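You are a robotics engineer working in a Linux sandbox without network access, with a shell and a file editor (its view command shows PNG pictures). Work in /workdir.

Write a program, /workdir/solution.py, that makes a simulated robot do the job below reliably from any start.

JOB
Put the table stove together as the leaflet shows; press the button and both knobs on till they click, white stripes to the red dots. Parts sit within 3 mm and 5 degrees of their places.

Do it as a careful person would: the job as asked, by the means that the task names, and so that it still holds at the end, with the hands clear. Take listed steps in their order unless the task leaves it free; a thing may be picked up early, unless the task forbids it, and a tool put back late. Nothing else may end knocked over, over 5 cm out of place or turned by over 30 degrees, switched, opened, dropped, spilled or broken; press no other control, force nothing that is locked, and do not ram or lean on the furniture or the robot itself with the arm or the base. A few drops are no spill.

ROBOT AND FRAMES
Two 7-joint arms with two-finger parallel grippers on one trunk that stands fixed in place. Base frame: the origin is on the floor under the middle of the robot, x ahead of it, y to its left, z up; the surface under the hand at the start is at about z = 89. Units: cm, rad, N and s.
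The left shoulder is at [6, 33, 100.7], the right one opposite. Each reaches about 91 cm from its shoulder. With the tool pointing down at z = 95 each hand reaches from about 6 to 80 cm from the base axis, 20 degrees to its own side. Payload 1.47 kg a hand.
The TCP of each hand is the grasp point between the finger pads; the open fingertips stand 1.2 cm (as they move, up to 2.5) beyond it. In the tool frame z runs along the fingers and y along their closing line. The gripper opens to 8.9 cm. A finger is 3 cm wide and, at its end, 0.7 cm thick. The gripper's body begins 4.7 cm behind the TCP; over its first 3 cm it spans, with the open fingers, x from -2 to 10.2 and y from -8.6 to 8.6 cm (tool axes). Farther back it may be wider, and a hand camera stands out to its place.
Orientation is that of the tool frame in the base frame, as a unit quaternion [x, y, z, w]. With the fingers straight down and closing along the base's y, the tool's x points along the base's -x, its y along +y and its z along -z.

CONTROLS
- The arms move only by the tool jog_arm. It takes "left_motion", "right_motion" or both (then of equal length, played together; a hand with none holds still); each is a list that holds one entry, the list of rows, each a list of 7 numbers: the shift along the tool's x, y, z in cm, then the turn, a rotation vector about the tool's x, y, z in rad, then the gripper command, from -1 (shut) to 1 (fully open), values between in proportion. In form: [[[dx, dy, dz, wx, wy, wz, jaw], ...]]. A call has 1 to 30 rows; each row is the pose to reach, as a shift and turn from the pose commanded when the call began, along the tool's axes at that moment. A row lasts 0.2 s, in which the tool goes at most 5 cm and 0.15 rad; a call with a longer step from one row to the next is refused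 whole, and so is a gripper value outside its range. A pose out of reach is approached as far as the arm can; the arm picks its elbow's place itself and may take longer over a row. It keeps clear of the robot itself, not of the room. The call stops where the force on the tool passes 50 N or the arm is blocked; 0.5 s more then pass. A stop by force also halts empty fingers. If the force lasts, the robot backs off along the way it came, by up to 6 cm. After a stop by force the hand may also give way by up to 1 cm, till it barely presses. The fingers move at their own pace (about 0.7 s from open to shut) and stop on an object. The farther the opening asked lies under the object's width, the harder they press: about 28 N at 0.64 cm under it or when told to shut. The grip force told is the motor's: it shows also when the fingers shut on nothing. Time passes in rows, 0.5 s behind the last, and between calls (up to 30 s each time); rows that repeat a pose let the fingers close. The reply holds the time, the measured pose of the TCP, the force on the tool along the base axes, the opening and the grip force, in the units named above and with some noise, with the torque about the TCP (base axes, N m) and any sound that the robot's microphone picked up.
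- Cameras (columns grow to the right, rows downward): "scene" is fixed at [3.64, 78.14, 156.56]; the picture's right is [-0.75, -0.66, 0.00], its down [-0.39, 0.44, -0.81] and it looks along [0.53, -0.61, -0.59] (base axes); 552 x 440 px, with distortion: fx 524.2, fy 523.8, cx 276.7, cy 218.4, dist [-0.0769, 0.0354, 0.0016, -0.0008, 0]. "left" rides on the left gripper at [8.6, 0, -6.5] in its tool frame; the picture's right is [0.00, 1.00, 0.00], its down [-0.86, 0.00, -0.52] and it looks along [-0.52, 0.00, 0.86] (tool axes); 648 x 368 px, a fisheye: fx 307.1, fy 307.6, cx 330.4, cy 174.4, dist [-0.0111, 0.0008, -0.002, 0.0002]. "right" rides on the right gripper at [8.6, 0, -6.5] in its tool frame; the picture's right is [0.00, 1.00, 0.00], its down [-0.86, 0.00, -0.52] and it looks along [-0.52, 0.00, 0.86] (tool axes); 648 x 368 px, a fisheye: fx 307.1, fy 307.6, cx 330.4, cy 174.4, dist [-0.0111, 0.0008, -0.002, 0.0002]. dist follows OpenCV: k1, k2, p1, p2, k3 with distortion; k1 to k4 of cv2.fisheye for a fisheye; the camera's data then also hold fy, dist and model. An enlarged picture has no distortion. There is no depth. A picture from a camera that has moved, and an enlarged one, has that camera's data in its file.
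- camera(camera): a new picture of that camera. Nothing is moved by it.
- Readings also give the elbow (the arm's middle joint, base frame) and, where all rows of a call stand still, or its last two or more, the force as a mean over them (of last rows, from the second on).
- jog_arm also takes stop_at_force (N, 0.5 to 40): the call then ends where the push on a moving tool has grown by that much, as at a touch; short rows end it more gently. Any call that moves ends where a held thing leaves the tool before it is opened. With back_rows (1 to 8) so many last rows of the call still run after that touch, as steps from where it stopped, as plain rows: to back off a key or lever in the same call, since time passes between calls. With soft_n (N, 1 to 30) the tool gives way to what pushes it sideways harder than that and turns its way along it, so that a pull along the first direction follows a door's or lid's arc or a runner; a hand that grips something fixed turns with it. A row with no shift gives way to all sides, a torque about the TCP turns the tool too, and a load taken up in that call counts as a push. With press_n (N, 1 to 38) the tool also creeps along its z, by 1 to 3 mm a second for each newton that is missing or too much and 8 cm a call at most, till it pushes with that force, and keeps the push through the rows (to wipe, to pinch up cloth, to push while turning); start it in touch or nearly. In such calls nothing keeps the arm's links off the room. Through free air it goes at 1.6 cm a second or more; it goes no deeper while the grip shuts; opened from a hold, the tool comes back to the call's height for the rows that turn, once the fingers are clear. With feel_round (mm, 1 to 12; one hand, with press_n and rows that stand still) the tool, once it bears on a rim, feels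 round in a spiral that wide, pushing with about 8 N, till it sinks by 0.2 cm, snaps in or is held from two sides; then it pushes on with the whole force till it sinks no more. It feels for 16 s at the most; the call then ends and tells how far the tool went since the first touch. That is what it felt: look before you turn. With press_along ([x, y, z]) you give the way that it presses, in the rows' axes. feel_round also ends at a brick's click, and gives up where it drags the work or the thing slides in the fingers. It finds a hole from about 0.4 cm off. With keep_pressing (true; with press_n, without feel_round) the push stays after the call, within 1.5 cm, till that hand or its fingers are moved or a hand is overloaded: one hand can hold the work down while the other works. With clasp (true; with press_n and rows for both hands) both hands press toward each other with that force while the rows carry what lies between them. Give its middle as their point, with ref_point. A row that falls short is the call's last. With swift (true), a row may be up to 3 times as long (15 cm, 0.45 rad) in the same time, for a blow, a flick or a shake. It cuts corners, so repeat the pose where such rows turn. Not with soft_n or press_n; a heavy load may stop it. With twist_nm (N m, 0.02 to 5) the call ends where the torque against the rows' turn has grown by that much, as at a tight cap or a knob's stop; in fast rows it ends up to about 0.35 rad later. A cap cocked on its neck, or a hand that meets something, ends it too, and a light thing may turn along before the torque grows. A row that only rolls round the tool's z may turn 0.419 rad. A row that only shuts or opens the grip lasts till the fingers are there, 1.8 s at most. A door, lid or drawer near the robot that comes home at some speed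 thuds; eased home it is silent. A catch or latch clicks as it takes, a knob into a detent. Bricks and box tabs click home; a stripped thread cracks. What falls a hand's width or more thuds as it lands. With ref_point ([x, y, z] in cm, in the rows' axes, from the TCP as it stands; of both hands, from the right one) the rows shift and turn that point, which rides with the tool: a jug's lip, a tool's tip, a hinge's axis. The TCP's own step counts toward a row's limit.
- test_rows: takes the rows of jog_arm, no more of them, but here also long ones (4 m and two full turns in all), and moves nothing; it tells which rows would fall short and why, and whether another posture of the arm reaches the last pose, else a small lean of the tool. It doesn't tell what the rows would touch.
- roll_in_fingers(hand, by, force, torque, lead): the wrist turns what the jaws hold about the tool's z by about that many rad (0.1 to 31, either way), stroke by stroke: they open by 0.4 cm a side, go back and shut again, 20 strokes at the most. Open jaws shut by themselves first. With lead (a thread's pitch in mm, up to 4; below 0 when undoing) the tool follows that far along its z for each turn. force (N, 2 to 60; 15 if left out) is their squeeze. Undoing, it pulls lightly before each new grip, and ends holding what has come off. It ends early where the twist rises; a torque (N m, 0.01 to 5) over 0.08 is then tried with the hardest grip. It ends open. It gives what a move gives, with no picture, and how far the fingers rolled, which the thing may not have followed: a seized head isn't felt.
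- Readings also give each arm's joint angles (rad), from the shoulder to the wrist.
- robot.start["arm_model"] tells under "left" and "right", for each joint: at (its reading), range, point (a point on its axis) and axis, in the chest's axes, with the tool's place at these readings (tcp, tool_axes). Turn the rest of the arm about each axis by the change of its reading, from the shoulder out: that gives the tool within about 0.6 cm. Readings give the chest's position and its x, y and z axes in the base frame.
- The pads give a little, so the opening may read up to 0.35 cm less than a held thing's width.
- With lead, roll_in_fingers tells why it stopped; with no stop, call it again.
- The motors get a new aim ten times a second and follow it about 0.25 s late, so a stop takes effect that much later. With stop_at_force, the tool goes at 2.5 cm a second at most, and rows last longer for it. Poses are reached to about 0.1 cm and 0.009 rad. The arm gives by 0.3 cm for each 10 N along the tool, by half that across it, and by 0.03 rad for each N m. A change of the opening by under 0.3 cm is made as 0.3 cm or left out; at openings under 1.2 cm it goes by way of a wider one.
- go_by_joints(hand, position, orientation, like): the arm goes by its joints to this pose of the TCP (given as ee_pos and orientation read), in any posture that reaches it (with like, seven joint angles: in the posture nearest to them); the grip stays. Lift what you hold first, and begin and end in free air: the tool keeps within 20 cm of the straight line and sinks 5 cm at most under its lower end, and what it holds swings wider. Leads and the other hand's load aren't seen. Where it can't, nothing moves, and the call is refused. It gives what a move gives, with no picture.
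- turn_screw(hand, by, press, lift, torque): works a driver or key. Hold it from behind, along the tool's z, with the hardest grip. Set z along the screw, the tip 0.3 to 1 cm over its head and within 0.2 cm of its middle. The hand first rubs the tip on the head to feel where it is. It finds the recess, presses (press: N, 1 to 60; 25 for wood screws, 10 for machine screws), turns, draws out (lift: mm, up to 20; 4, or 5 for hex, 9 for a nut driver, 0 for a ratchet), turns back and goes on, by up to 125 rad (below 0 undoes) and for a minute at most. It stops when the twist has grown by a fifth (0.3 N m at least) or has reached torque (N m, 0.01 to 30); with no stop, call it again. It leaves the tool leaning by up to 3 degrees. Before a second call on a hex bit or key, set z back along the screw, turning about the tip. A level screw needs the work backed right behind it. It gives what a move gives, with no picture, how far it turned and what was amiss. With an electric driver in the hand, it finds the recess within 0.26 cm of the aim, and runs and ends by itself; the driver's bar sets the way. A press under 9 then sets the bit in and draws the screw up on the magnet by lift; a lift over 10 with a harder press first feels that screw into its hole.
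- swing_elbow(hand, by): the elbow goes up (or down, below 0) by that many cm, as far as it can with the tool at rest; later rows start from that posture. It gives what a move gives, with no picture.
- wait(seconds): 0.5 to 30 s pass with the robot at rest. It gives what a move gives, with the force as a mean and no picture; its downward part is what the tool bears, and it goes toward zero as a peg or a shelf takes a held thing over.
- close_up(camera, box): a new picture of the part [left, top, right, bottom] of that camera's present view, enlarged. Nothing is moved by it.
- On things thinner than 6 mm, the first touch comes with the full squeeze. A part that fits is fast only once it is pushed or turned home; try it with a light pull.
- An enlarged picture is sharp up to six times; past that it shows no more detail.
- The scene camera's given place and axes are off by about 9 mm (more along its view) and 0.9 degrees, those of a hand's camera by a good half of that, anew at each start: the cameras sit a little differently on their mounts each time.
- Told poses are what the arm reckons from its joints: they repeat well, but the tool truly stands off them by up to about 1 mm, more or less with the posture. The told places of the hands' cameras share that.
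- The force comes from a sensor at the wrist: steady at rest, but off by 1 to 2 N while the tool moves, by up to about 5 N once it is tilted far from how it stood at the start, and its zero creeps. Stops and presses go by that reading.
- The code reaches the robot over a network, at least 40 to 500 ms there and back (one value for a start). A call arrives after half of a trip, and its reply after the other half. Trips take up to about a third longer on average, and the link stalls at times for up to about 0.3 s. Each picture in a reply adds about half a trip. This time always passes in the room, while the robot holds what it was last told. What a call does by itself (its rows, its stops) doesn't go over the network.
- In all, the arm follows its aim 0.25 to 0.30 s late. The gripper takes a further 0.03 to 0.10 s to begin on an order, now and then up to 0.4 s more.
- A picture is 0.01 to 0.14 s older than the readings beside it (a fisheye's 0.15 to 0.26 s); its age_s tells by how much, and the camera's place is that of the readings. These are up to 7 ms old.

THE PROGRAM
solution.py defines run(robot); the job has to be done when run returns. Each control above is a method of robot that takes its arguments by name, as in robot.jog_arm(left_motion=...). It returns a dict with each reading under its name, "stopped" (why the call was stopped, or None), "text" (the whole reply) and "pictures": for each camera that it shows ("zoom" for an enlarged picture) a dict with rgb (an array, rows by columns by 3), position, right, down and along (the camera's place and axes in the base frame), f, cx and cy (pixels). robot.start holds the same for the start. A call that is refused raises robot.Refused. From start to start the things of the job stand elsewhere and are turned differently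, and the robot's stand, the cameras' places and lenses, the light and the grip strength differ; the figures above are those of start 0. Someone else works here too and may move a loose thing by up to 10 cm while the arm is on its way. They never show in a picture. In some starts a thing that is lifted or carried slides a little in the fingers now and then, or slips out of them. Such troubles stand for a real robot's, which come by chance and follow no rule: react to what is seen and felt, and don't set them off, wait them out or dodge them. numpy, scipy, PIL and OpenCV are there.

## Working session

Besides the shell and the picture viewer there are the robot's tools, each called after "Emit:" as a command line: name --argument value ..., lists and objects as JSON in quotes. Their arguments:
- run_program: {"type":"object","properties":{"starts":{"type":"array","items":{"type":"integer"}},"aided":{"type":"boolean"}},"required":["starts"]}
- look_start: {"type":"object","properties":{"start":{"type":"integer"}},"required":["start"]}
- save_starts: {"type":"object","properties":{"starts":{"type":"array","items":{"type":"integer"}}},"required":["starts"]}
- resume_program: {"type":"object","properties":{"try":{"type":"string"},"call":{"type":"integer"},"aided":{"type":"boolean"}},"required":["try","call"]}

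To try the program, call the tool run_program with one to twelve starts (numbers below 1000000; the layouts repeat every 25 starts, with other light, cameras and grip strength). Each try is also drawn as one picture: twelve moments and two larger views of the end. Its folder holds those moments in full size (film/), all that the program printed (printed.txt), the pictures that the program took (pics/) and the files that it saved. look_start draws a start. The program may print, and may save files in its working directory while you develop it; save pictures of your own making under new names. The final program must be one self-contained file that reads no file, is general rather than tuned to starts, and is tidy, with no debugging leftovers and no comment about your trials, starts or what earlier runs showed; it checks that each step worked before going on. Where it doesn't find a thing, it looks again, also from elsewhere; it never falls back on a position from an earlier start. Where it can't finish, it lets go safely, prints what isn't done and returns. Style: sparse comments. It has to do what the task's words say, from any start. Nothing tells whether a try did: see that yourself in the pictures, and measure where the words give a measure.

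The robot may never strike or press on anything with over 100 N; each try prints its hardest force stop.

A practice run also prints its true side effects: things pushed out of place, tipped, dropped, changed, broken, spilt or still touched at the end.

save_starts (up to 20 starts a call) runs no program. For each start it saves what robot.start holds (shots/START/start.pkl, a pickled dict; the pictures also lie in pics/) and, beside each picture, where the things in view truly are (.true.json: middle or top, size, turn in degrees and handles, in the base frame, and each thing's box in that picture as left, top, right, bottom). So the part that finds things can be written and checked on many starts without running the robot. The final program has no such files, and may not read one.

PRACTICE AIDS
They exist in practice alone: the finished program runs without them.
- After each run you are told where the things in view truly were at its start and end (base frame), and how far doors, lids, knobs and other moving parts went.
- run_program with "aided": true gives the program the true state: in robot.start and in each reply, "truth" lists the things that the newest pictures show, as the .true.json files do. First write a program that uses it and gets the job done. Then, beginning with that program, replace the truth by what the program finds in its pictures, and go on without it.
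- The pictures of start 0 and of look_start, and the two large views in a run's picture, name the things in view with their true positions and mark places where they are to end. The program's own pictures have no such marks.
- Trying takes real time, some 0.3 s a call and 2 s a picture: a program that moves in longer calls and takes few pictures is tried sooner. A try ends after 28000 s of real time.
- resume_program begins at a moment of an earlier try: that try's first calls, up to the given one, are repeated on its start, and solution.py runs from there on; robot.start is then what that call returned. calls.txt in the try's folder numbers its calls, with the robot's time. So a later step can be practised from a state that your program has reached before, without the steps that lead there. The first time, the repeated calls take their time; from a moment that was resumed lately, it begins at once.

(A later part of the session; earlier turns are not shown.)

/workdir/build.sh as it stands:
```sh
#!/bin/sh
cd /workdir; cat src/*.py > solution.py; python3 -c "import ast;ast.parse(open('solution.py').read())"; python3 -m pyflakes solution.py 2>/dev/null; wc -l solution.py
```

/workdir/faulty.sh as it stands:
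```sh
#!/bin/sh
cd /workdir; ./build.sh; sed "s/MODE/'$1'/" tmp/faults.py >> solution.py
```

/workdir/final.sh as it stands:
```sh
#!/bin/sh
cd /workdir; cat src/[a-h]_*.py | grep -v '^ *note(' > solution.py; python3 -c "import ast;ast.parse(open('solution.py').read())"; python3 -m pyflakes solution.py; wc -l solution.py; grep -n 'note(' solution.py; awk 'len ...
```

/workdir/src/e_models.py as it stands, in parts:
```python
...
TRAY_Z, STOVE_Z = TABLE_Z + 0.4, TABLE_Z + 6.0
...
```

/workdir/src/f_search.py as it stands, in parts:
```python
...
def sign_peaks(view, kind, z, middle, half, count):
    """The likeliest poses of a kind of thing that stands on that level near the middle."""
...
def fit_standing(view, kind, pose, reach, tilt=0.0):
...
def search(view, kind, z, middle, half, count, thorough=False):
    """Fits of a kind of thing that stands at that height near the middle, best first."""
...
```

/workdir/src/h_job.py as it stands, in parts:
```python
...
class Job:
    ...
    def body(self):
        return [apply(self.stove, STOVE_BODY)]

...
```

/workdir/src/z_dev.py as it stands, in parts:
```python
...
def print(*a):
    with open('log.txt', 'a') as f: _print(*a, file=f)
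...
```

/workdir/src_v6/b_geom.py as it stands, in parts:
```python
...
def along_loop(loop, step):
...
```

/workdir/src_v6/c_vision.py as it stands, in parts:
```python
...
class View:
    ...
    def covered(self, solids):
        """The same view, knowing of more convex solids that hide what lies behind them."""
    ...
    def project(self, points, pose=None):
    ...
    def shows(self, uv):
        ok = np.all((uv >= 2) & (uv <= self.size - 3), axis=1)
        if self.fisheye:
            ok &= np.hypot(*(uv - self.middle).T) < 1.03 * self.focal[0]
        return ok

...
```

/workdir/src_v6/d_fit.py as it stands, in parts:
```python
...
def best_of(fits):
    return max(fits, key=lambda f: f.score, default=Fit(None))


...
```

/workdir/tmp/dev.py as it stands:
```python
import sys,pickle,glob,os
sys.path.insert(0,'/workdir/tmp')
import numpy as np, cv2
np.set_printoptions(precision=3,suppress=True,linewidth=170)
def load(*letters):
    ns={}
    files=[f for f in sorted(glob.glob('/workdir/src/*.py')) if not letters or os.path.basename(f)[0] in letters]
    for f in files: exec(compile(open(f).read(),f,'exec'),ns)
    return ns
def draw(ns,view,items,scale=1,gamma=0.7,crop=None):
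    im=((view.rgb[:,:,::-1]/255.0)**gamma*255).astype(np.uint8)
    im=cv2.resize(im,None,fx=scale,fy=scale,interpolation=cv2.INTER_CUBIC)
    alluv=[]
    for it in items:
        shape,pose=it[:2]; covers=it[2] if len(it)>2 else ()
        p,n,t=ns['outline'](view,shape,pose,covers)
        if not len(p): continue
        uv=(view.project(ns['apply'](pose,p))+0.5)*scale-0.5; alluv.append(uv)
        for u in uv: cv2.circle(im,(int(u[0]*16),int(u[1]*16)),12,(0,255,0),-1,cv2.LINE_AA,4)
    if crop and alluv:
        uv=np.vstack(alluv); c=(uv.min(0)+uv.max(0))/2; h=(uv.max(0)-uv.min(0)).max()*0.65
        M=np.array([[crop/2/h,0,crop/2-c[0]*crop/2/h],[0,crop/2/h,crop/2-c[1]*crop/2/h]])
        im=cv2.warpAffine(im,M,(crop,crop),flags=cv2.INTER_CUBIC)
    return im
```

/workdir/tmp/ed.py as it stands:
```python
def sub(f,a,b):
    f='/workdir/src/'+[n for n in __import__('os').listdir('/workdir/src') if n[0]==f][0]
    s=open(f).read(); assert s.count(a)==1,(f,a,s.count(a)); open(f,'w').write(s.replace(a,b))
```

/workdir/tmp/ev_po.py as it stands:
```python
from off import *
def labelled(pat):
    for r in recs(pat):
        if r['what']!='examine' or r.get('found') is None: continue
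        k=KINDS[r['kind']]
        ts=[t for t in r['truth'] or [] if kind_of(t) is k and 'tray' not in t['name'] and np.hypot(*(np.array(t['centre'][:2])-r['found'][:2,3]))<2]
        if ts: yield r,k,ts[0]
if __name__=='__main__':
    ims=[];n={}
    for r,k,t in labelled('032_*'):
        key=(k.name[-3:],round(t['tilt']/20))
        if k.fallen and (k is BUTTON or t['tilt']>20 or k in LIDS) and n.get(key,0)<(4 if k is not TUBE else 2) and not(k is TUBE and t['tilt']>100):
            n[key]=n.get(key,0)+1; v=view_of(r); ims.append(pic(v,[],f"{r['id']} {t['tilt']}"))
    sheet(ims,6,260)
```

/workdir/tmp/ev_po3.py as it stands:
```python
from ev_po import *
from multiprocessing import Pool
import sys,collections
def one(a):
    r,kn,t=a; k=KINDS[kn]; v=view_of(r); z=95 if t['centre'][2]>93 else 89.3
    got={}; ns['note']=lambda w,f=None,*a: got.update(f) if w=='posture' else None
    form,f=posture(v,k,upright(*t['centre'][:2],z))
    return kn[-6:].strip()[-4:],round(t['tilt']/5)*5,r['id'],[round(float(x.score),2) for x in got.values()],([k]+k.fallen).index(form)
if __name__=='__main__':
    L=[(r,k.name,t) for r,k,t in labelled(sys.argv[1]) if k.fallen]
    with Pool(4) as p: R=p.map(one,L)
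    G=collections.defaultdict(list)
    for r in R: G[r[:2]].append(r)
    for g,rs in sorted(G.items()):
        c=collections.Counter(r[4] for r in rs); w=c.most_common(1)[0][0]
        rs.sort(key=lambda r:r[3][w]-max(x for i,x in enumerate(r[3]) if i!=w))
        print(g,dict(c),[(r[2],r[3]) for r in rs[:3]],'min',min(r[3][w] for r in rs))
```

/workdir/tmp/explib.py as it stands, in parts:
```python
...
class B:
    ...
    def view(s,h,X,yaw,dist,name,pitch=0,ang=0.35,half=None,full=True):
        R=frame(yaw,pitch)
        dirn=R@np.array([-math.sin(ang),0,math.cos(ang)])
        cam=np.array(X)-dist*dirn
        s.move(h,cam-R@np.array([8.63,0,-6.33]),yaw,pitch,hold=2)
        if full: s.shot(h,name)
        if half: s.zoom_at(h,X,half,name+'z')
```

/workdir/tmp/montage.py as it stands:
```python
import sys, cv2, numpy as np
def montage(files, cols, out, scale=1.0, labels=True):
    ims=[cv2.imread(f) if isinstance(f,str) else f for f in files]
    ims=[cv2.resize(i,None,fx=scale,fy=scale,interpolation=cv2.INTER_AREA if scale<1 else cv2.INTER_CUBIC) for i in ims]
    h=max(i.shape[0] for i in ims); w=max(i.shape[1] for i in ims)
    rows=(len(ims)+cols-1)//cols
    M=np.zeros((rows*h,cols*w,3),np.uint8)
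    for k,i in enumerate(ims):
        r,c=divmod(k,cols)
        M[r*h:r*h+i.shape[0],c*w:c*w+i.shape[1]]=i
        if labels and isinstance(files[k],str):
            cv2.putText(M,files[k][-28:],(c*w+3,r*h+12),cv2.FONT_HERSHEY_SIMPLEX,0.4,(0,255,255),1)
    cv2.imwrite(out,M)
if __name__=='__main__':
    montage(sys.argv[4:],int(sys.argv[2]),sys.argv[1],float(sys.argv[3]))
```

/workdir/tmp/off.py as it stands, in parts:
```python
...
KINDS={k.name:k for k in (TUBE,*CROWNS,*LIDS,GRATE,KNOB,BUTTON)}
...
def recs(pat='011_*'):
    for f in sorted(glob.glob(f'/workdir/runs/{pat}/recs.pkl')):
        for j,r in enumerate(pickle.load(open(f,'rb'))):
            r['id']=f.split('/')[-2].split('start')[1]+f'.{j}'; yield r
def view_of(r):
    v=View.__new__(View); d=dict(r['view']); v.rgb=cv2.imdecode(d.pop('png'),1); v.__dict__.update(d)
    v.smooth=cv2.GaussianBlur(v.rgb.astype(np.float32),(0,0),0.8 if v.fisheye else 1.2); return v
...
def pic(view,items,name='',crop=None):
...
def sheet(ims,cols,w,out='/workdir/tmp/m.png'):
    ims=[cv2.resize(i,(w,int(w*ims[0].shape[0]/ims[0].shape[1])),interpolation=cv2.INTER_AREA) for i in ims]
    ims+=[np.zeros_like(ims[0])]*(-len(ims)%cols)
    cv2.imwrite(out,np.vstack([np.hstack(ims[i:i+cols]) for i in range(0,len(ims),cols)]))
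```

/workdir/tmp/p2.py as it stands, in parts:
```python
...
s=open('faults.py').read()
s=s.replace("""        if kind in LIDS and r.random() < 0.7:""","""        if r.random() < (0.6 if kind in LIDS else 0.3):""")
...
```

View /workdir/tmp/m.png

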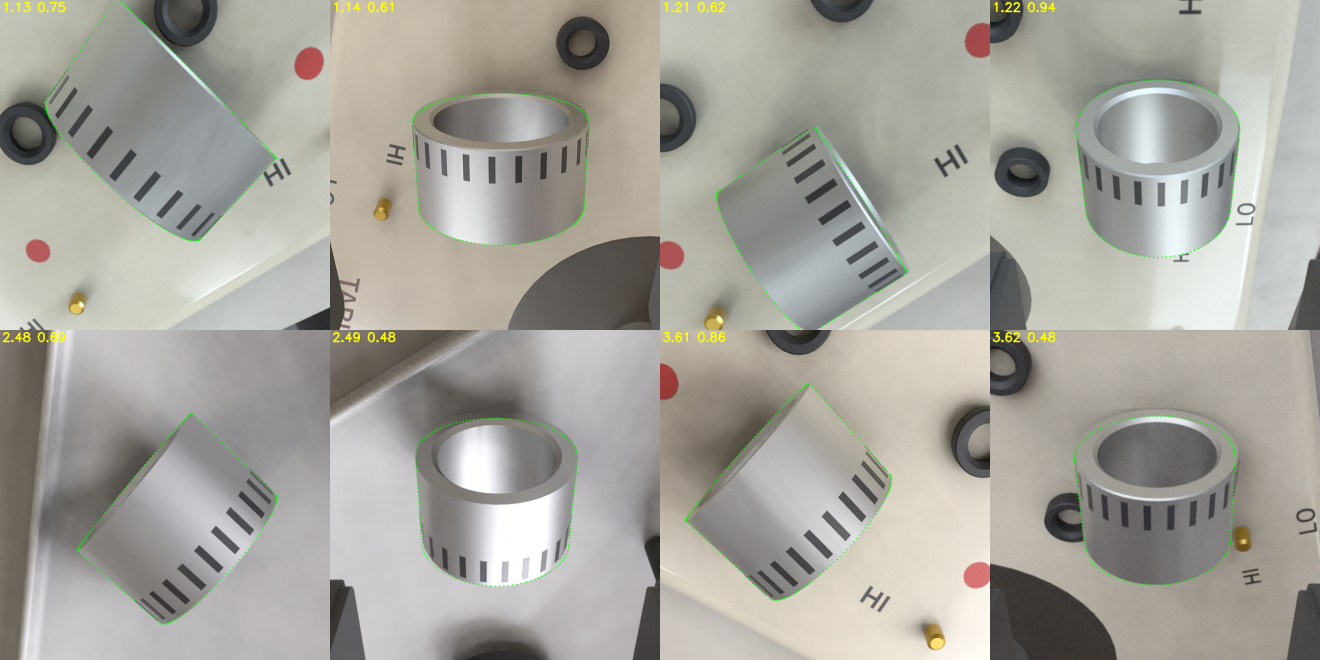

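```bash
cd /workdir/tmp && cat > cr7.py <<'EOF'
from off import *
import sys
def trial(name,sign,half):
    out=[]
    for r in RS:
        k=KINDS[r['kind']]; lying=k.fallen[0]; c=r['c']; old=lying.sign
        if sign: lying.sign=sign(k.radius)
        pk=sign_peaks(r['v'],lying,89.3,c[:2]+(3,2),half,40); d=[np.hypot(*(p[:2,3]-c[:2])) for p in pk]; lying.sign=old
        out.append(next((i for i,x in enumerate(d) if x<0.8),-1))
    print(name,half,out)
RS=[]
for r in recs('039_*'):
    if 'crown' not in r['kind'] or r['what']!='survey': continue
    T=[t for t in r['truth'] or [] if r['kind'].split()[0] in t['name'] and 'crown' in t['name'] and t['tilt']==90 and t['centre'][2]<94]
    if T: r['c']=np.array(T[0]['centre']); r['v']=view_of(r); RS.append(r)
RS=[r for r in RS if r['v'].shows(r['v'].project(r['c']))[0]][:18]
def rect(a,b):
    def f(r):
        p,w=along_loop(np.array([(a, -r*b, r), (a, r*b, r), (-a, r*b, r), (-a, -r*b, r)]), 0.5); return p,w[:,1::-1]*(1,-1)
    return f
trial('rect',None,(12,12)); trial('rect1.1',rect(1.6,1.08),(12,12))
sheet([pic(r['v'],[],r['id'],crop=r['c']) for r in RS[::2][:8]],4,300)
EOF
python3 cr7.py
```

```text
rect (12, 12) [13, 1, 2, 1, 2, 1, 1, 1, -1, 5, -1, 7, 15, 21, 13, 19, 11, 12]
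rect1.1 (12, 12) [10, 15, 10, 9, 9, 12, 13, -1, -1, -1, 21, -1, -1, -1, -1, -1, -1, 14]
```

View /workdir/tmp/m.png

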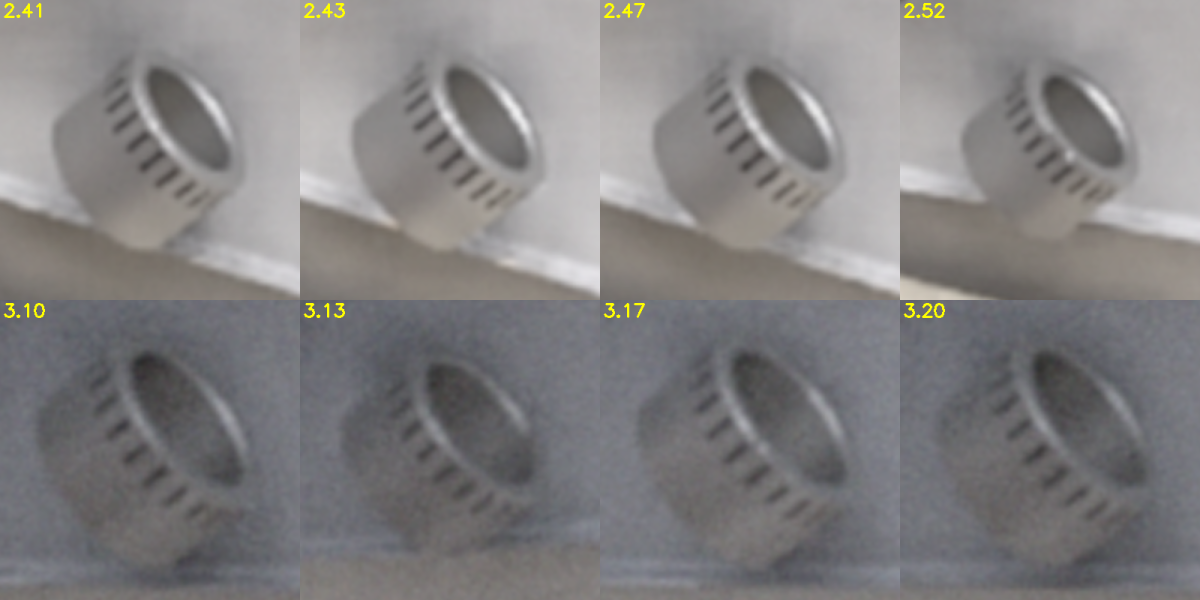

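```bash
cd /workdir/tmp && cat > e9.py <<'EOF'
from ed import sub
sub('h','''        for kind in dict.fromkeys([s.kind for s in self.todo] + forms):
            count = 10 if fallen and kind in forms else 4
            for found in search(view.covered(self.body()), kind, TRAY_Z - 0.1, spot[:2, 3] + (5, 0), (30, 25), count):
''','''        wide = [(kind, spot[:2, 3] + (5, 0), (30, 25), 4) for kind in dict.fromkeys([s.kind for s in self.todo] + forms)]
        for kind, *area in wide + [(form, spot[:2, 3], (12, 12), 14) for form in forms if fallen]:
            for found in search(view.covered(self.body()), kind, TRAY_Z - 0.1, *area):
''')
sub('h','''        wide = [(kind, spot[:2, 3] + (5, 0), (30, 25), 4) for kind in dict.fromkeys([s.kind for s in self.todo] + forms)]
''','''        kinds = dict.fromkeys([s.kind for s in self.todo] + forms)
        wide = [(kind, spot[:2, 3] + (5, 0), (30, 25), 4) for kind in kinds]
''')
sub('f','''        fits[form] = best_of([fits[form], fit_standing(view, form, pose, 0.4)])
''','''        fits[form] = best_of([fits[form]] + [fit_standing(view, form, pose, reach) for reach in (0.4, 0.15)])
''')
EOF
python3 e9.py; python3 cr6.py | grep -v survey; python3 ev_po3.py '03[2-9]*' | cut -c1-220
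```

```text
1.13 [57.5  7.7 97.8] 1 0.75 [57.52  7.58 95.07 -0.    0.    1.9 ]
1.14 [57.5  7.7 97.8] 1 0.62 [57.64  7.49 94.97 -0.03  0.02  1.91]
1.21 [54.7  9.4 97.3] 1 0.62 [54.7   9.47 95.02  0.03  0.03 -1.52]
1.22 [54.7  9.4 97.3] 1 0.94 [54.7   9.27 95.05 -0.   -0.   -1.5 ]
2.48 [ 56.7 -18.   91.7] 1 0.69 [ 56.79 -18.05  89.43  -0.01  -0.01  -2.09]
2.49 [ 56.7 -18.   91.7] 1 0.81 [ 56.8  -18.    89.41   0.     0.    -2.1 ]
3.61 [52.6 -5.3 97.3] 1 0.86 [52.55 -5.3  95.05 -0.01 -0.01 -1.83]
3.62 [52.6 -5.3 97.3] 1 0.81 [52.56 -5.39 95.03  0.    0.   -1.83]
Still running in the background as job /tmp/bash_jobs.1000/8240e44503bb (pid 10068).
```

```bash
tail -n +9 /tmp/bash_jobs.1000/8240e44503bb/stdout
```

```text
(' lid', 0) {0: 102} [('62.45', [0.21, 0.09]), ('62.47', [0.27, 0.11]), ('62.48', [0.28, 0.06])] min 0.21
(' lid', 5) {0: 2} [('44.41', [0.86, 0.39]), ('44.42', [0.87, 0.23])] min 0.86
(' lid', 180) {1: 34} [('64.40', [0.44, 0.66]), ('43.44', [0.52, 0.83]), ('44.67', [0.51, 0.82])] min 0.66
('knob', 0) {0: 104, 1: 1} [('49.97', [0.71, 0.71, 0.54, 0.69]), ('44.68', [0.62, 0.35, 0.44, 0.57]), ('49.96', [0.91, 0.43, 0.41, 0.84])] min 0.33
('knob', 15) {3: 1, 0: 2, 2: 1} [('46.61', [0.38, 0.35, 0.41, 0.66]), ('46.65', [0.28, 0.32, 0.41, 0.29]), ('46.62', [0.4, 0.34, 0.35, 0.33])] min 0.28
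('knob', 90) {1: 25, 2: 2} [('46.82', [0.16, 0.29, 0.53, 0.19]), ('44.111', [0.19, 0.31, 0.45, 0.15]), ('44.105', [0.26, 0.36, 0.24, 0.23])] min 0.29
('knob', 130) {2: 42, 1: 1, 3: 1} [('64.93', [0.3, 0.34, 0.56, 0.61]), ('49.109', [0.29, 0.39, 0.39, 0.32]), ('46.87', [0.14, 0.46, 0.52, 0.18])] min 0.39
('knob', 180) {3: 6} [('64.82', [0.73, 0.32, 0.54, 0.83]), ('49.106', [0.31, 0.29, 0.68, 0.89]), ('49.107', [0.24, 0.28, 0.57, 0.91])] min 0.74
('rown', 0) {0: 76} [('48.20', [0.77, 0.43, 0.31]), ('43.68', [0.59, 0.21, 0.24]), ('64.16', [0.62, 0.12, 0.25])] min 0.59
('rown', 15) {0: 3} [('49.40', [0.26, 0.09, 0.17]), ('49.37', [0.42, 0.27, 0.17]), ('49.39', [0.8, 0.14, 0.13])] min 0.26
('rown', 90) {1: 4, 0: 4} [('3.62', [0.3, 0.08, 0.11]), ('1.22', [0.32, 0.12, 0.13]), ('2.49', [0.31, 0.23, 0.11])] min 0.08
('rown', 180) {0: 1, 2: 1} [('64.30', [0.25, 0.13, 0.63]), ('64.29', [0.6, 0.07, 0.24])] min 0.25
('tton', 0) {0: 52} [('40.90', [0.85, 0.67, 0.36]), ('44.95', [0.71, 0.5, 0.32]), ('62.103', [0.89, 0.68, 0.38])] min 0.65
('tton', 85) {1: 2} [('48.62', [0.4, 0.98, 0.34]), ('48.61', [0.21, 1.0, 0.12])] min 0.98
('tton', 90) {1: 42} [('40.93', [0.54, 0.98, 0.34]), ('44.233', [0.53, 0.99, 0.44]), ('44.218', [0.53, 1.0, 0.46])] min 0.97
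('tton', 180) {2: 4} [('46.122', [0.72, 0.71, 1.07]), ('62.99', [0.76, 0.66, 1.16]), ('62.98', [0.7, 0.36, 1.1])] min 1.07
('tube', 0) {0: 101} [('48.21', [0.84, 0.15, 0.49]), ('49.13', [0.81, 0.17, 0.46]), ('49.28', [0.98, 0.19, 0.6])] min 0.81
('tube', 55) {1: 3, 2: 1} [('44.24', [0.25, 0.29, 0.29]), ('44.25', [0.24, 0.28, 0.24]), ('44.3', [0.24, 0.45, 0.21])] min 0.28
('tube', 75) {1: 73} [('40.6', [0.29, 0.33, 0.27]), ('40.4', [0.18, 0.41, 0.22]), ('49.21', [0.23, 0.54, 0.31])] min 0.33
('tube', 85) {1: 2} [('44.6', [0.23, 0.94, 0.45]), ('44.5', [0.17, 0.86, 0.21])] min 0.86
('tube', 90) {1: 6} [('40.19', [0.25, 0.3, 0.22]), ('48.37', [0.24, 0.58, 0.28]), ('48.3', [0.15, 0.55, 0.21])] min 0.3
('tube', 110) {1: 2} [('46.15', [0.3, 0.34, 0.25]), ('46.13', [0.24, 0.37, 0.23])] min 0.34
('tube', 150) {2: 2} [('43.66', [0.33, 0.58, 0.89]), ('43.65', [0.44, 0.25, 0.83])] min 0.83
('tube', 180) {2: 14} [('43.25', [0.67, 0.16, 0.84]), ('43.54', [0.66, 0.19, 0.84]), ('49.5', [0.68, 0.16, 0.9])] min 0.83
```

```bash
cd /workdir; ./faulty.sh 'tumble crowns quick'
```

```text
1592 solution.py
```

Emit:
run_program --starts '[2,3,4]' --aided true

```text
start 2: the program ran to its end; ended at 587 s after 288 calls; force stops 0; side effects: none; picture: runs/040_start2/film.png
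truly, at the start (base frame, cm): table stove middle [58.0, 9.5, 92.6], turned -94.0 degrees; brass mixing tube middle [40.8, 49.6, 90.5], turned -92.0 degrees; large burner crown middle [48.3, 48.6, 90.9], turned -92.0 degrees; large burner lid middle [49.4, 40.3, 90.1], turned 70.0 degrees; stove grate middle [68.3, 40.1, 91.8], turned -96.0 degrees; brass mixing tube middle [43.1, -18.9, 90.5], turned -88.0 degrees; small burner crown middle [49.2, -18.7, 90.9], turned -17.0 degrees; small burner lid middle [50.9, -28.9, 90.1], turned -88.0 degrees; stove grate middle [69.5, -24.6, 91.8], turned 136.0 degrees; stove knob middle [40.4, 38.6, 90.6], turned -92.0 degrees; stove knob middle [43.5, -29.9, 90.6], turned -88.0 degrees; igniter button middle [43.3, -24.1, 90.1], turned -88.0 degrees; white stove parts tray middle [56.8, -23.9, 89.5], turned -88.0 degrees
truly, at the end (base frame, cm): table stove middle [58.0, 9.5, 92.6], turned -94.0 degrees; brass mixing tube middle [61.0, 19.1, 96.1], turned -143.0 degrees; large burner crown middle [61.1, 19.2, 96.5], turned -129.0 degrees; large burner lid middle [49.4, 40.3, 90.1], turned 70.0 degrees; stove grate middle [68.3, 40.1, 91.8], turned -96.0 degrees; brass mixing tube middle [59.6, -0.5, 96.1], turned -77.0 degrees; small burner crown middle [59.6, -0.5, 96.5], turned 156.0 degrees; small burner lid middle [50.9, -28.9, 90.1], turned -88.0 degrees; stove grate middle [69.5, -24.6, 91.8], turned 136.0 degrees; stove knob middle [40.4, 38.6, 90.6], turned -92.0 degrees; stove knob middle [43.5, -29.9, 90.6], turned -88.0 degrees; igniter button middle [43.3, -24.1, 90.1], turned -88.0 degrees; grey stove parts tray middle [54.1, 43.6, 89.5], turned -92.0 degrees; white stove parts tray middle [56.8, -23.9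, 89.5], turned -88.0 degrees

start 3: the program ran to its end; ended at 448 s after 251 calls; force stops 0; side effects: none; picture: runs/040_start3/film.png
truly, at the start (base frame, cm): table stove middle [60.7, -6.5, 92.6], turned -90.0 degrees; brass mixing tube middle [46.5, 33.1, 90.5], turned -87.0 degrees; large burner crown middle [54.1, 32.9, 90.9], turned -87.0 degrees; large burner lid middle [55.9, 23.3, 90.1], turned 133.0 degrees; stove grate middle [71.7, 26.3, 91.8], turned 74.0 degrees; brass mixing tube middle [49.9, -34.3, 90.5], turned -70.0 degrees; small burner crown middle [58.5, -37.1, 90.9], turned -85.0 degrees; small burner lid middle [56.7, -46.5, 90.1], turned -85.0 degrees; stove grate middle [70.2, -40.4, 92.0], turned -85.0 degrees; stove knob middle [47.2, 22.1, 90.6], turned -87.0 degrees; stove knob middle [49.3, -47.9, 90.6], turned -85.0 degrees; igniter button middle [48.8, -42.1, 90.1], turned -85.0 degrees; grey stove parts tray middle [60.3, 28.4, 89.5], turned -87.0 degrees
truly, at the end (base frame, cm): table stove middle [60.7, -6.5, 92.6], turned -90.0 degrees; brass mixing tube middle [63.1, 3.3, 96.1], turned -119.0 degrees; large burner crown middle [58.5, 30.8, 92.2], turned -63.0 degrees; large burner lid middle [55.9, 23.3, 90.1], turned 133.0 degrees; stove grate middle [71.7, 26.3, 91.8], turned 74.0 degrees; brass mixing tube middle [63.1, -16.3, 96.1], turned -56.0 degrees; small burner crown middle [63.1, -16.3, 96.5], turned -39.0 degrees; small burner lid middle [56.7, -46.5, 90.1], turned -85.0 degrees; stove grate middle [70.2, -40.4, 92.0], turned -85.0 degrees; stove knob middle [47.2, 22.1, 90.6], turned -87.0 degrees; stove knob middle [49.3, -47.9, 90.6], turned -85.0 degrees; igniter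 button middle [48.8, -42.1, 90.1], turned -85.0 degrees; grey stove parts tray middle [60.3, 28.4, 89.5], turned -87.0 degrees; white stove parts tray middle [62.2, -41.1, 89.5], turned -85.0 degrees

start 4: the program ran to its end; ended at 511 s after 271 calls; force stops 0; side effects: none; picture: runs/040_start4/film.png
truly, at the start (base frame, cm): table stove middle [61.7, 9.6, 92.6], turned -95.0 degrees; brass mixing tube middle [54.7, 49.2, 90.5], turned -91.0 degrees; large burner crown middle [62.2, 48.3, 90.9], turned -91.0 degrees; large burner lid middle [61.9, 38.7, 90.1], turned -91.0 degrees; stove grate middle [78.6, 43.0, 92.0], turned -21.0 degrees; brass mixing tube middle [52.9, -18.8, 90.5], turned -91.0 degrees; small burner crown middle [58.4, -17.9, 90.9], turned 1.0 degrees; small burner lid middle [60.3, -29.1, 90.1], turned -91.0 degrees; stove grate middle [82.5, -25.7, 91.8], turned -45.0 degrees; stove knob middle [54.4, 38.2, 90.6], turned -91.0 degrees; stove knob middle [52.8, -29.8, 90.6], turned -91.0 degrees; igniter button middle [52.9, -24.0, 90.1], turned -91.0 degrees
truly, at the end (base frame, cm): table stove middle [61.7, 9.6, 92.6], turned -95.0 degrees; brass mixing tube middle [64.9, 19.1, 96.1], turned -126.0 degrees; large burner crown middle [64.8, 19.2, 96.5], turned -170.0 degrees; large burner lid middle [62.0, 38.8, 90.1], turned -91.0 degrees; stove grate middle [79.0, 42.7, 92.0], turned -19.0 degrees; brass mixing tube middle [63.2, -0.3, 96.1], turned -80.0 degrees; small burner crown middle [63.2, -0.3, 96.5], turned 108.0 degrees; small burner lid middle [60.3, -29.2, 90.1], turned -91.0 degrees; stove grate middle [82.5, -25.7, 91.8], turned -45.0 degrees; stove knob middle [54.4, 38.3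, 90.6], turned -91.0 degrees; stove knob middle [52.8, -29.8, 90.6], turned -91.0 degrees; igniter button middle [52.9, -24.0, 90.1], turned -91.0 degrees; grey stove parts tray middle [68.1, 43.5, 89.5], turned -91.0 degrees; white stove parts tray middle [66.4, -24.4, 89.5], turned -91.0 degrees
```

```bash
cd /workdir && python3 tmp/tum.py runs/040* | grep -v "STEP tube" | cut -c1-700; ./faulty.sh 'late only quick'
```

```text
===== runs/040_start2

STEP large crown left call 92 t 164.6: s p0:.76 p- s p0:.71 p0:.70 [tilt 0 d0.1] <INJECT flip 0.2294109648385845> grip(l w5.55 t-0.03 l0.30) TIP(0.23 [-10.5 0.] -0.91 w 5.55 ) p1:.69 p1:.86 [tilt 90 d0.0] grip(r w5.44 t0.99 l0.08) TIP(0.57 [-12.4 -13.5] 1.37 w 5.44 ) p0:.84 p0:.76 [tilt 0 d0.1] grip(l w5.59 t-0.07 l0.00) check 0.75 tilt 0 
STEP small crown right call 171 t 331.1: s p0:.73 p0:.76 [tilt 0 d0.0] <INJECT tumble 0.2 0.5 1.07> grip(r w4.48 t-0.32 l0.30) {[52.0, -20.4, 91.7] -31.0 90} s p1:.60 p1:.96 [tilt 90 d0.1] grip(r w4.48 t0.76 l0.08) TIP(5.22 [-10.5 0.] 0.7 w 4.48 ) p2:.61 p2:.64 [tilt 180 d0.1] grip(l w4.44 t-0.05 l0.30) TIP(0.47 [-12.4 -13.5] -1.19 w 4.44 ) p1:.59 p1:.91 [tilt 90 d0.1] grip(l w4.48 t-1.16 l0.08) TIP(0.41 [-10.5 0.] -0.91 w 4.48 ) p0:.73 p0:.75 [tilt 0 d0.1] grip(r w4.48 t0.02 l0.00) check 0.75 tilt 0 <All parts are on.> <END calls 288 cpu 63.4 elbow 14.7 wind [1.206 1.037 1.663] j6 0.777>
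===== runs/040_start3

STEP large crown left call 94 t 140.8: s p0:.82 p0:.61 [tilt 0 d0.1] <INJECT tumble 0.1 0.4 1.0> grip(l w5.48 t0.00 l0.30) {[58.5, 30.8, 92.2] -63.0 90} s s s p- s p0:.43 s s p- s p0:.41 s p- <GAVE UP the large crown on the stove's left could not be put on> <DOUBTFUL> 
STEP small crown right call 157 t 274.6: s p0:.75 p0:.78 [tilt 0 d0.1] <INJECT tumble 0.1 0.5 1.47> grip(r w4.44 t0.07 l0.30) {[58.5, 30.8, 92.2] -63.0 90} {[57.0, -36.5, 90.9] -84.0 180} s p0:.57 p2:.62 [tilt 180 d0.1] grip(r w4.44 t0.07 l0.30) TIP(0.22 [-10.5 0.] 0.8 w 4.44 ) p1:.85 p1:.93 [tilt 90 d0.1] grip(r w4.44 t0.77 l0.10) TIP(0.63 [-10.5 0.] 0.79 w 4.44 ) p0:.74 p0:.69 [tilt 0 d0.1] grip(r w4.44 t-0.01 l0.00) check 0.72 tilt 0 <All parts are on.> <END calls 251 cpu 81.8 elbow 31.6 wind [1.043 0.873 1.607] j6 -1.229>
===== runs/040_start4

STEP large crown left call 91 t 154.2: s p0:.74 p0:.65 [tilt 0 d0.1] <INJECT tumble 0.5 0.4 1.25> grip(l w5.6 t1.03 l0.30) s p0:.77 p0:.70 [tilt 0 d0.1] <the fingers met something> s p0:.76 p0:.80 [tilt 0 d0.1] <the fingers met something> s p0:.78 p0:.86 [tilt 0 d0.1] <the fingers met something> s p0:.78 p0:.78 [tilt 0 d0.1] grip(l w5.41 t-0.52 l0.10) check 0.72 tilt 0 
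STEP small crown right call 200 t 366.1: s p0:.77 p0:.75 [tilt 0 d0.0] <INJECT flip 0.38931919936023174> grip(r w4.48 t-0.54 l0.30) TIP(0.39 [-10.5 0.] 0.75 w 4.48 ) p1:.67 p1:.82 [tilt 90 d0.2] grip(l w4.42 t-1.23 l0.13) TIP(0.73 [-10.5 0.] -0.95 w 4.42 ) p0:.77 p0:.78 [tilt 0 d0.1] grip(r w4.45 t0.06 l0.10) check 0.72 tilt 0 <All parts are on.> <END calls 271 cpu 63.2 elbow 16.5 wind [1.176 1.398 1.655] j6 -0.785>
1592 solution.py
```

Emit:
run_program --starts '[5,6,7,9]' --aided true

```text
start 5: the program ran to its end; ended at 792 s after 415 calls; force stops 0; side effects: none; picture: runs/041_start5/film.png
truly, at the start (base frame, cm): table stove middle [59.6, 4.3, 92.6], turned -86.0 degrees; brass mixing tube middle [46.6, 41.7, 90.5], turned -90.0 degrees; large burner crown middle [54.1, 41.1, 90.9], turned -90.0 degrees; large burner lid middle [55.3, 32.7, 90.1], turned -178.0 degrees; stove grate middle [76.3, 36.1, 91.8], turned -106.0 degrees; brass mixing tube middle [47.1, -22.5, 90.5], turned -161.0 degrees; small burner crown middle [55.1, -25.8, 90.9], turned -85.0 degrees; small burner lid middle [56.0, -35.3, 90.1], turned -85.0 degrees; stove grate middle [70.4, -30.9, 91.8], turned 30.0 degrees; stove knob middle [46.7, 30.7, 90.6], turned -90.0 degrees; stove knob middle [48.6, -36.7, 90.6], turned -85.0 degrees; igniter button middle [48.1, -31.0, 90.1], turned -85.0 degrees; white stove parts tray middle [61.5, -30.0, 89.5], turned -85.0 degrees; grey stove parts tray middle [60.1, 36.3, 89.5], turned -90.0 degrees
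truly, at the end (base frame, cm): table stove middle [59.6, 4.3, 92.6], turned -86.0 degrees; large burner crown middle [61.3, 14.3, 96.5], turned -142.0 degrees; large burner lid middle [61.3, 14.3, 98.1], turned -115.0 degrees; stove grate middle [61.2, 14.4, 97.6], turned -86.0 degrees; small burner crown middle [62.5, -5.3, 96.5], turned 13.0 degrees; small burner lid middle [62.6, -5.3, 98.1], turned -3.0 degrees; stove grate middle [62.5, -5.3, 97.6], turned 94.0 degrees; stove knob middle [49.2, 9.1, 96.2], turned -86.0 degrees; stove knob middle [49.9, -1.7, 96.2], turned -87.0 degrees; igniter button middle [48.6, 17.7, 95.8], turned -68.0 degrees; grey stove parts tray middle [60.1, 36.3, 89.5], turned -90.0 degrees; white stove parts tray middle [61.5, -30.0, 89.5], turned -85.0 degrees

start 6: the program ran to its end; ended at 639 s after 408 calls; force stops 0; side effects: none; picture: runs/041_start6/film.png
truly, at the start (base frame, cm): table stove middle [57.2, 3.4, 92.6], turned -94.0 degrees; brass mixing tube middle [47.5, 43.4, 90.5], turned -87.0 degrees; large burner crown middle [55.0, 43.1, 90.9], turned -87.0 degrees; large burner lid middle [54.6, 35.9, 90.1], turned -2.0 degrees; stove grate middle [77.6, 38.8, 91.8], turned 55.0 degrees; brass mixing tube middle [47.5, -22.4, 90.5], turned 164.0 degrees; small burner crown middle [55.2, -25.1, 90.9], turned -177.0 degrees; small burner lid middle [57.9, -35.0, 90.1], turned -87.0 degrees; stove grate middle [71.6, -32.1, 91.8], turned -136.0 degrees; stove knob middle [48.0, 32.4, 90.6], turned -87.0 degrees; stove knob middle [50.4, -36.1, 90.6], turned -87.0 degrees; igniter button middle [50.1, -30.3, 90.1], turned -87.0 degrees; grey stove parts tray middle [61.2, 38.6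, 89.5], turned -87.0 degrees; white stove parts tray middle [63.6, -29.8, 89.5], turned -87.0 degrees
truly, at the end (base frame, cm): table stove middle [57.2, 3.4, 92.6], turned -94.0 degrees; large burner crown middle [60.3, 13.0, 96.5], turned -169.0 degrees; large burner lid middle [60.3, 13.0, 98.1], turned -6.0 degrees; stove grate middle [60.2, 13.0, 97.6], turned -4.0 degrees; small burner crown middle [58.8, -6.6, 96.5], turned -163.0 degrees; small burner lid middle [58.8, -6.6, 98.1], turned -46.0 degrees; stove grate middle [58.8, -6.5, 97.6], turned -94.0 degrees; stove knob middle [47.6, 9.5, 96.2], turned -94.0 degrees; stove knob middle [46.8, -1.2, 96.2], turned -94.0 degrees; igniter button middle [48.2, 18.1, 95.8], turned -62.0 degrees; grey stove parts tray middle [61.2, 38.6, 89.5], turned -87.0 degrees; white stove parts tray middle [63.5, -29.8, 89.5], turned -87.0 degrees

start 7: the program ran to its end; ended at 654 s after 403 calls; force stops 0; side effects: none; picture: runs/041_start7/film.png
truly, at the start (base frame, cm): table stove middle [65.6, -1.8, 92.6], turned -94.0 degrees; brass mixing tube middle [52.7, 39.0, 90.5], turned -94.0 degrees; large burner crown middle [60.1, 37.8, 90.9], turned -94.0 degrees; large burner lid middle [59.5, 28.2, 90.1], turned -94.0 degrees; stove grate middle [76.9, 35.7, 91.8], turned -26.0 degrees; brass mixing tube middle [51.2, -29.3, 90.5], turned 90.0 degrees; small burner crown middle [60.0, -30.7, 90.9], turned -87.0 degrees; small burner lid middle [60.5, -40.3, 90.1], turned -87.0 degrees; stove grate middle [77.5, -37.8, 91.8], turned -160.0 degrees; stove knob middle [51.9, 28.0, 90.6], turned -94.0 degrees; stove knob middle [53.0, -41.4, 90.6], turned -87.0 degrees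; igniter button middle [52.7, -35.6, 90.1], turned -87.0 degrees
truly, at the end (base frame, cm): table stove middle [65.6, -1.8, 92.6], turned -94.0 degrees; large burner crown middle [68.6, 7.9, 96.5], turned -113.0 degrees; large burner lid middle [68.7, 7.9, 98.1], turned -68.0 degrees; stove grate middle [68.7, 7.9, 97.6], turned -95.0 degrees; small burner crown middle [67.1, -11.7, 96.5], turned -62.0 degrees; small burner lid middle [67.0, -11.7, 98.1], turned -16.0 degrees; stove grate middle [67.2, -11.7, 97.6], turned -94.0 degrees; stove knob middle [55.9, 4.4, 96.2], turned -94.0 degrees; stove knob middle [55.1, -6.4, 96.2], turned -94.0 degrees; igniter button middle [56.6, 13.0, 95.8], turned -62.0 degrees; grey stove parts tray middle [65.8, 32.6, 89.5], turned -94.0 degrees; white stove parts tray middle [66.2, -35.2, 89.5], turned -87.0 degrees

start 9: the program ran to its end; ended at 734 s after 417 calls; force stops 0; side effects: none; picture: runs/041_start9/film.png
truly, at the start (base frame, cm): table stove middle [62.4, 14.9, 92.6], turned -91.0 degrees; brass mixing tube middle [46.9, 54.3, 90.5], turned -94.0 degrees; large burner crown middle [54.4, 53.2, 90.9], turned -94.0 degrees; large burner lid middle [55.1, 44.1, 90.1], turned -66.0 degrees; stove grate middle [70.7, 45.1, 91.8], turned -17.0 degrees; brass mixing tube middle [43.0, -8.0, 90.1], turned -73.0 degrees; small burner crown middle [56.5, -15.2, 90.9], turned -49.0 degrees; small burner lid middle [54.5, -23.8, 90.1], turned -90.0 degrees; stove grate middle [68.5, -19.0, 92.0], turned -90.0 degrees; stove knob middle [46.2, 43.4, 90.6], turned -94.0 degrees; stove knob middle [47.0, -24.5, 90.6], turned -90.0 degrees; igniter button middle [47.0, -18.7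, 90.1], turned -90.0 degrees
truly, at the end (base frame, cm): table stove middle [62.4, 14.9, 92.6], turned -91.0 degrees; large burner crown middle [64.8, 24.7, 96.5], turned -34.0 degrees; large burner lid middle [64.9, 24.7, 98.1], turned -91.0 degrees; stove grate middle [64.8, 24.6, 97.6], turned -91.0 degrees; small burner crown middle [64.6, 5.1, 96.5], turned -35.0 degrees; small burner lid middle [64.6, 5.1, 98.1], turned -76.0 degrees; stove grate middle [64.6, 5.0, 97.6], turned -1.0 degrees; stove knob middle [52.4, 20.4, 96.2], turned -90.0 degrees; stove knob middle [52.2, 9.6, 96.2], turned -91.0 degrees; igniter button middle [52.5, 29.0, 95.8], turned -31.0 degrees; grey stove parts tray middle [60.0, 48.0, 89.5], turned -94.0 degrees; white stove parts tray middle [60.5, -19.0, 89.5], turned -90.0 degrees
```

```bash
cd /workdir && ALL=1 python3 tmp/tum.py runs/041* | grep "STEP grate\|=====\|END" | cut -c1-500
```

```text
===== runs/041_start5
STEP grate left call 217 t 412.8: s [tilt 2 d0.0] grip(l w0.6 t-0.35 l0.11) DROP [ 2.469 32.226 11.704] {[69.7, 35.0, 92.4] -106.0 2} {[70.4, -30.9, 91.8] 30.0 2} s [tilt 2 d0.1] grip(l w0.6 t-0.35 l0.04) check 0.87 tilt 0 
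STEP grate right call 265 t 504.3: s [tilt 2 d0.0] grip(r w0.6 t0.54 l0.03) DROP [ -3.637 -38.255 12.874] {[61.2, 14.4, 97.6] -86.0 0} {[65.3, -33.5, 92.0] 52.0 0} s [tilt 0 d0.0] grip(r w0.6 t-0.71 l0.00) check 0.86 tilt 0 
STEP button left call 382 t 729.8: s p0:.93 p0:.93 [tilt 0 d0.1] grip(r w1.75 t-0.04 l0.10) check 0.91 tilt 0 <All parts are on.> <END calls 415 cpu 59.0 elbow 22.6 wind [0.733 0.49 0.302] j6 0.826>
===== runs/041_start6
STEP grate left call 201 t 315.4: s [tilt 2 d0.0] grip(l w0.59 t-0.74 l0.27) DROP [-4.286 39.527 11.83 ] {[63.5, 40.8, 92.0] 52.0 0} {[71.6, -32.1, 91.8] -136.0 2} s [tilt 0 d0.0] grip(l w0.59 t0.83 l0.00) check 0.89 tilt 0 
STEP grate right call 252 t 391.6: s [tilt 2 d0.0] grip(r w0.59 t0.81 l0.06) DROP [ -0.754 -38.02 12.869] {[60.2, 13.0, 97.6] -4.0 0} {[61.0, -32.6, 92.0] -130.0 0} s [tilt 0 d0.0] grip(r w0.59 t-0.78 l0.00) check 0.87 tilt 0 
STEP button left call 372 t 583.0: s p0:.78 p0:.88 [tilt 0 d0.1] grip(r w1.78 t-0.07 l0.15) check 0.89 tilt 0 <All parts are on.> <END calls 408 cpu 52.7 elbow 21.2 wind [0.964 0.766 0.391] j6 0.766>
===== runs/041_start7
STEP grate left call 199 t 322.6: s [tilt 2 d0.0] grip(l w0.61 t-0.52 l0.21) DROP [-4.647 39.874 11.688] {[70.8, 38.6, 92.0] -45.0 0} {[77.5, -37.8, 91.8] -160.0 2} s [tilt 0 d0.1] grip(l w0.61 t0.76 l0.01) check 0.87 tilt 0 
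STEP grate right call 251 t 403.1: s [tilt 2 d0.0] grip(r w0.61 t0.44 l0.20) DROP [ -2.116 -37.029 13.03 ] {[68.6, 7.9, 97.6] -95.0 0} {[69.1, -41.7, 92.0] -137.0 0} s [tilt 0 d0.1] grip(r w0.61 t-0.72 l0.00) check 0.87 tilt 0 
STEP button left call 370 t 599.2: s p0:.86 p0:.93 [tilt 0 d0.1] grip(r w1.8 t0.06 l0.20) check 0.98 tilt 0 <All parts are on.> <END calls 403 cpu 51.5 elbow 28.2 wind [0.861 0.714 0.365] j6 0.693>
===== runs/041_start9
STEP grate left call 209 t 361.3: s [tilt 2 d0.1] grip(l w0.61 t-0.52 l0.03) DROP [-4.71 31.834 11.667] {[64.6, 45.7, 92.0] -30.0 0} {[68.5, -19.0, 92.0] -90.0 0} s [tilt 0 d0.0] grip(l w0.61 t0.90 l0.00) check 0.84 tilt 0 
STEP grate right call 261 t 447.5: s [tilt 0 d0.1] grip(r w0.61 t-0.24 l0.16) DROP [ -4.82 -17.074 12.685] {[64.8, 24.6, 97.6] -91.0 0} {[65.8, -7.1, 94.7] -91.0 24} s [tilt 24 d0.1] grip(r w0.61 t-0.52 l0.54) check 0.87 tilt 0 
STEP button left call 384 t 677.5: s p0:.84 p0:.85 [tilt 0 d0.0] grip(r w1.77 t-0.61 l0.50) check 0.91 tilt 0 <All parts are on.> <END calls 417 cpu 53.6 elbow 10.9 wind [0.808 0.778 0.78 ] j6 0.354>
```

```bash
cd /workdir; ./final.sh && cp solution.py tmp/cand3.py && cp -r src src_v7 && python3 - <<'EOF'
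import ast,re,collections
s=open('/workdir/solution.py').read(); t=ast.parse(s)
names=collections.Counter(re.findall(r'[A-Za-z_][A-Za-z_0-9]*',s))
for n in ast.walk(t):
    if isinstance(n,(ast.FunctionDef,ast.ClassDef)) and names[n.name]<2: print('unused def',n.name)
    if isinstance(n,ast.Attribute) and isinstance(n.ctx,ast.Store) and len(re.findall(r'\.'+n.attr+r'\b',s))<2: print('unused attr',n.attr)
    if isinstance(n,ast.Name) and isinstance(n.ctx,ast.Store) and names[n.id]<2: print('unused name',n.id,n.lineno)
    if isinstance(n,ast.FunctionDef):
        body={x.id for x in ast.walk(n) if isinstance(x,ast.Name) and isinstance(x.ctx,ast.Load)}
        for a in n.args.args:
            if a.arg not in body and a.arg!='self': print('unused arg',n.name,a.arg)
        for x in ast.walk(n):
            if isinstance(x,ast.Name) and isinstance(x.ctx,ast.Store) and x.id not in body and x.id!='_': print('unused local',n.name,x.id)
EOF
grep -n "^ *#" solution.py
```

```text
1447 solution.py
114:# ---------------------------------------------------------------- pictures
305:# ---------------------------------------------------------------- the things
435:# The stove's axes: origin on its top between the burners, x to its back, y to its left.
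447:# What tells the stove's front from its back: the burners' unlike bosses, and the red dots.
452:# ---------------------------------------------------------------- searching
612:# ---------------------------------------------------------------- the hands
734:            # The pose that the arm holds as commanded isn't told, so it is reckoned along.
838:# ---------------------------------------------------------------- the job
851:    # A knob slips over its keyed shaft best when it is aimed a hair toward the front.
899:    # Where to look for parts: spots ahead and to the side of the stove's middle, and the wrist's turn.
900:    # At a turn below 0 the camera faces away from the window, whose glare greys the black parts.
902:    # Views of the stove that calibrate a hand's camera: spot, height, wrist's turn, pitch.
905:    # Bare spots on the stove's top where a part may be put down, to be taken anew.
907:    # How far to the side of the stove the fingers and the wrist may go: the hand then turns clear of the wall.
909:    # Ways in which a part may have moved in the fingers: across, along, and tipping.
918:    # -- the room
986:    # -- the stove and the cameras
1061:    # -- finding and taking a part
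1081:                # The table ends in front; the leaflet, with its drawings of the parts, stands behind.
1155:            # A hand that lies across the arm keeps the wrist bent, and so free to turn every way.
1159:            # Taken by its ends, a part that lies hemmed in is at least brought into the open.
1249:    # -- setting it in place
python3.13: No module named pyflakes
```

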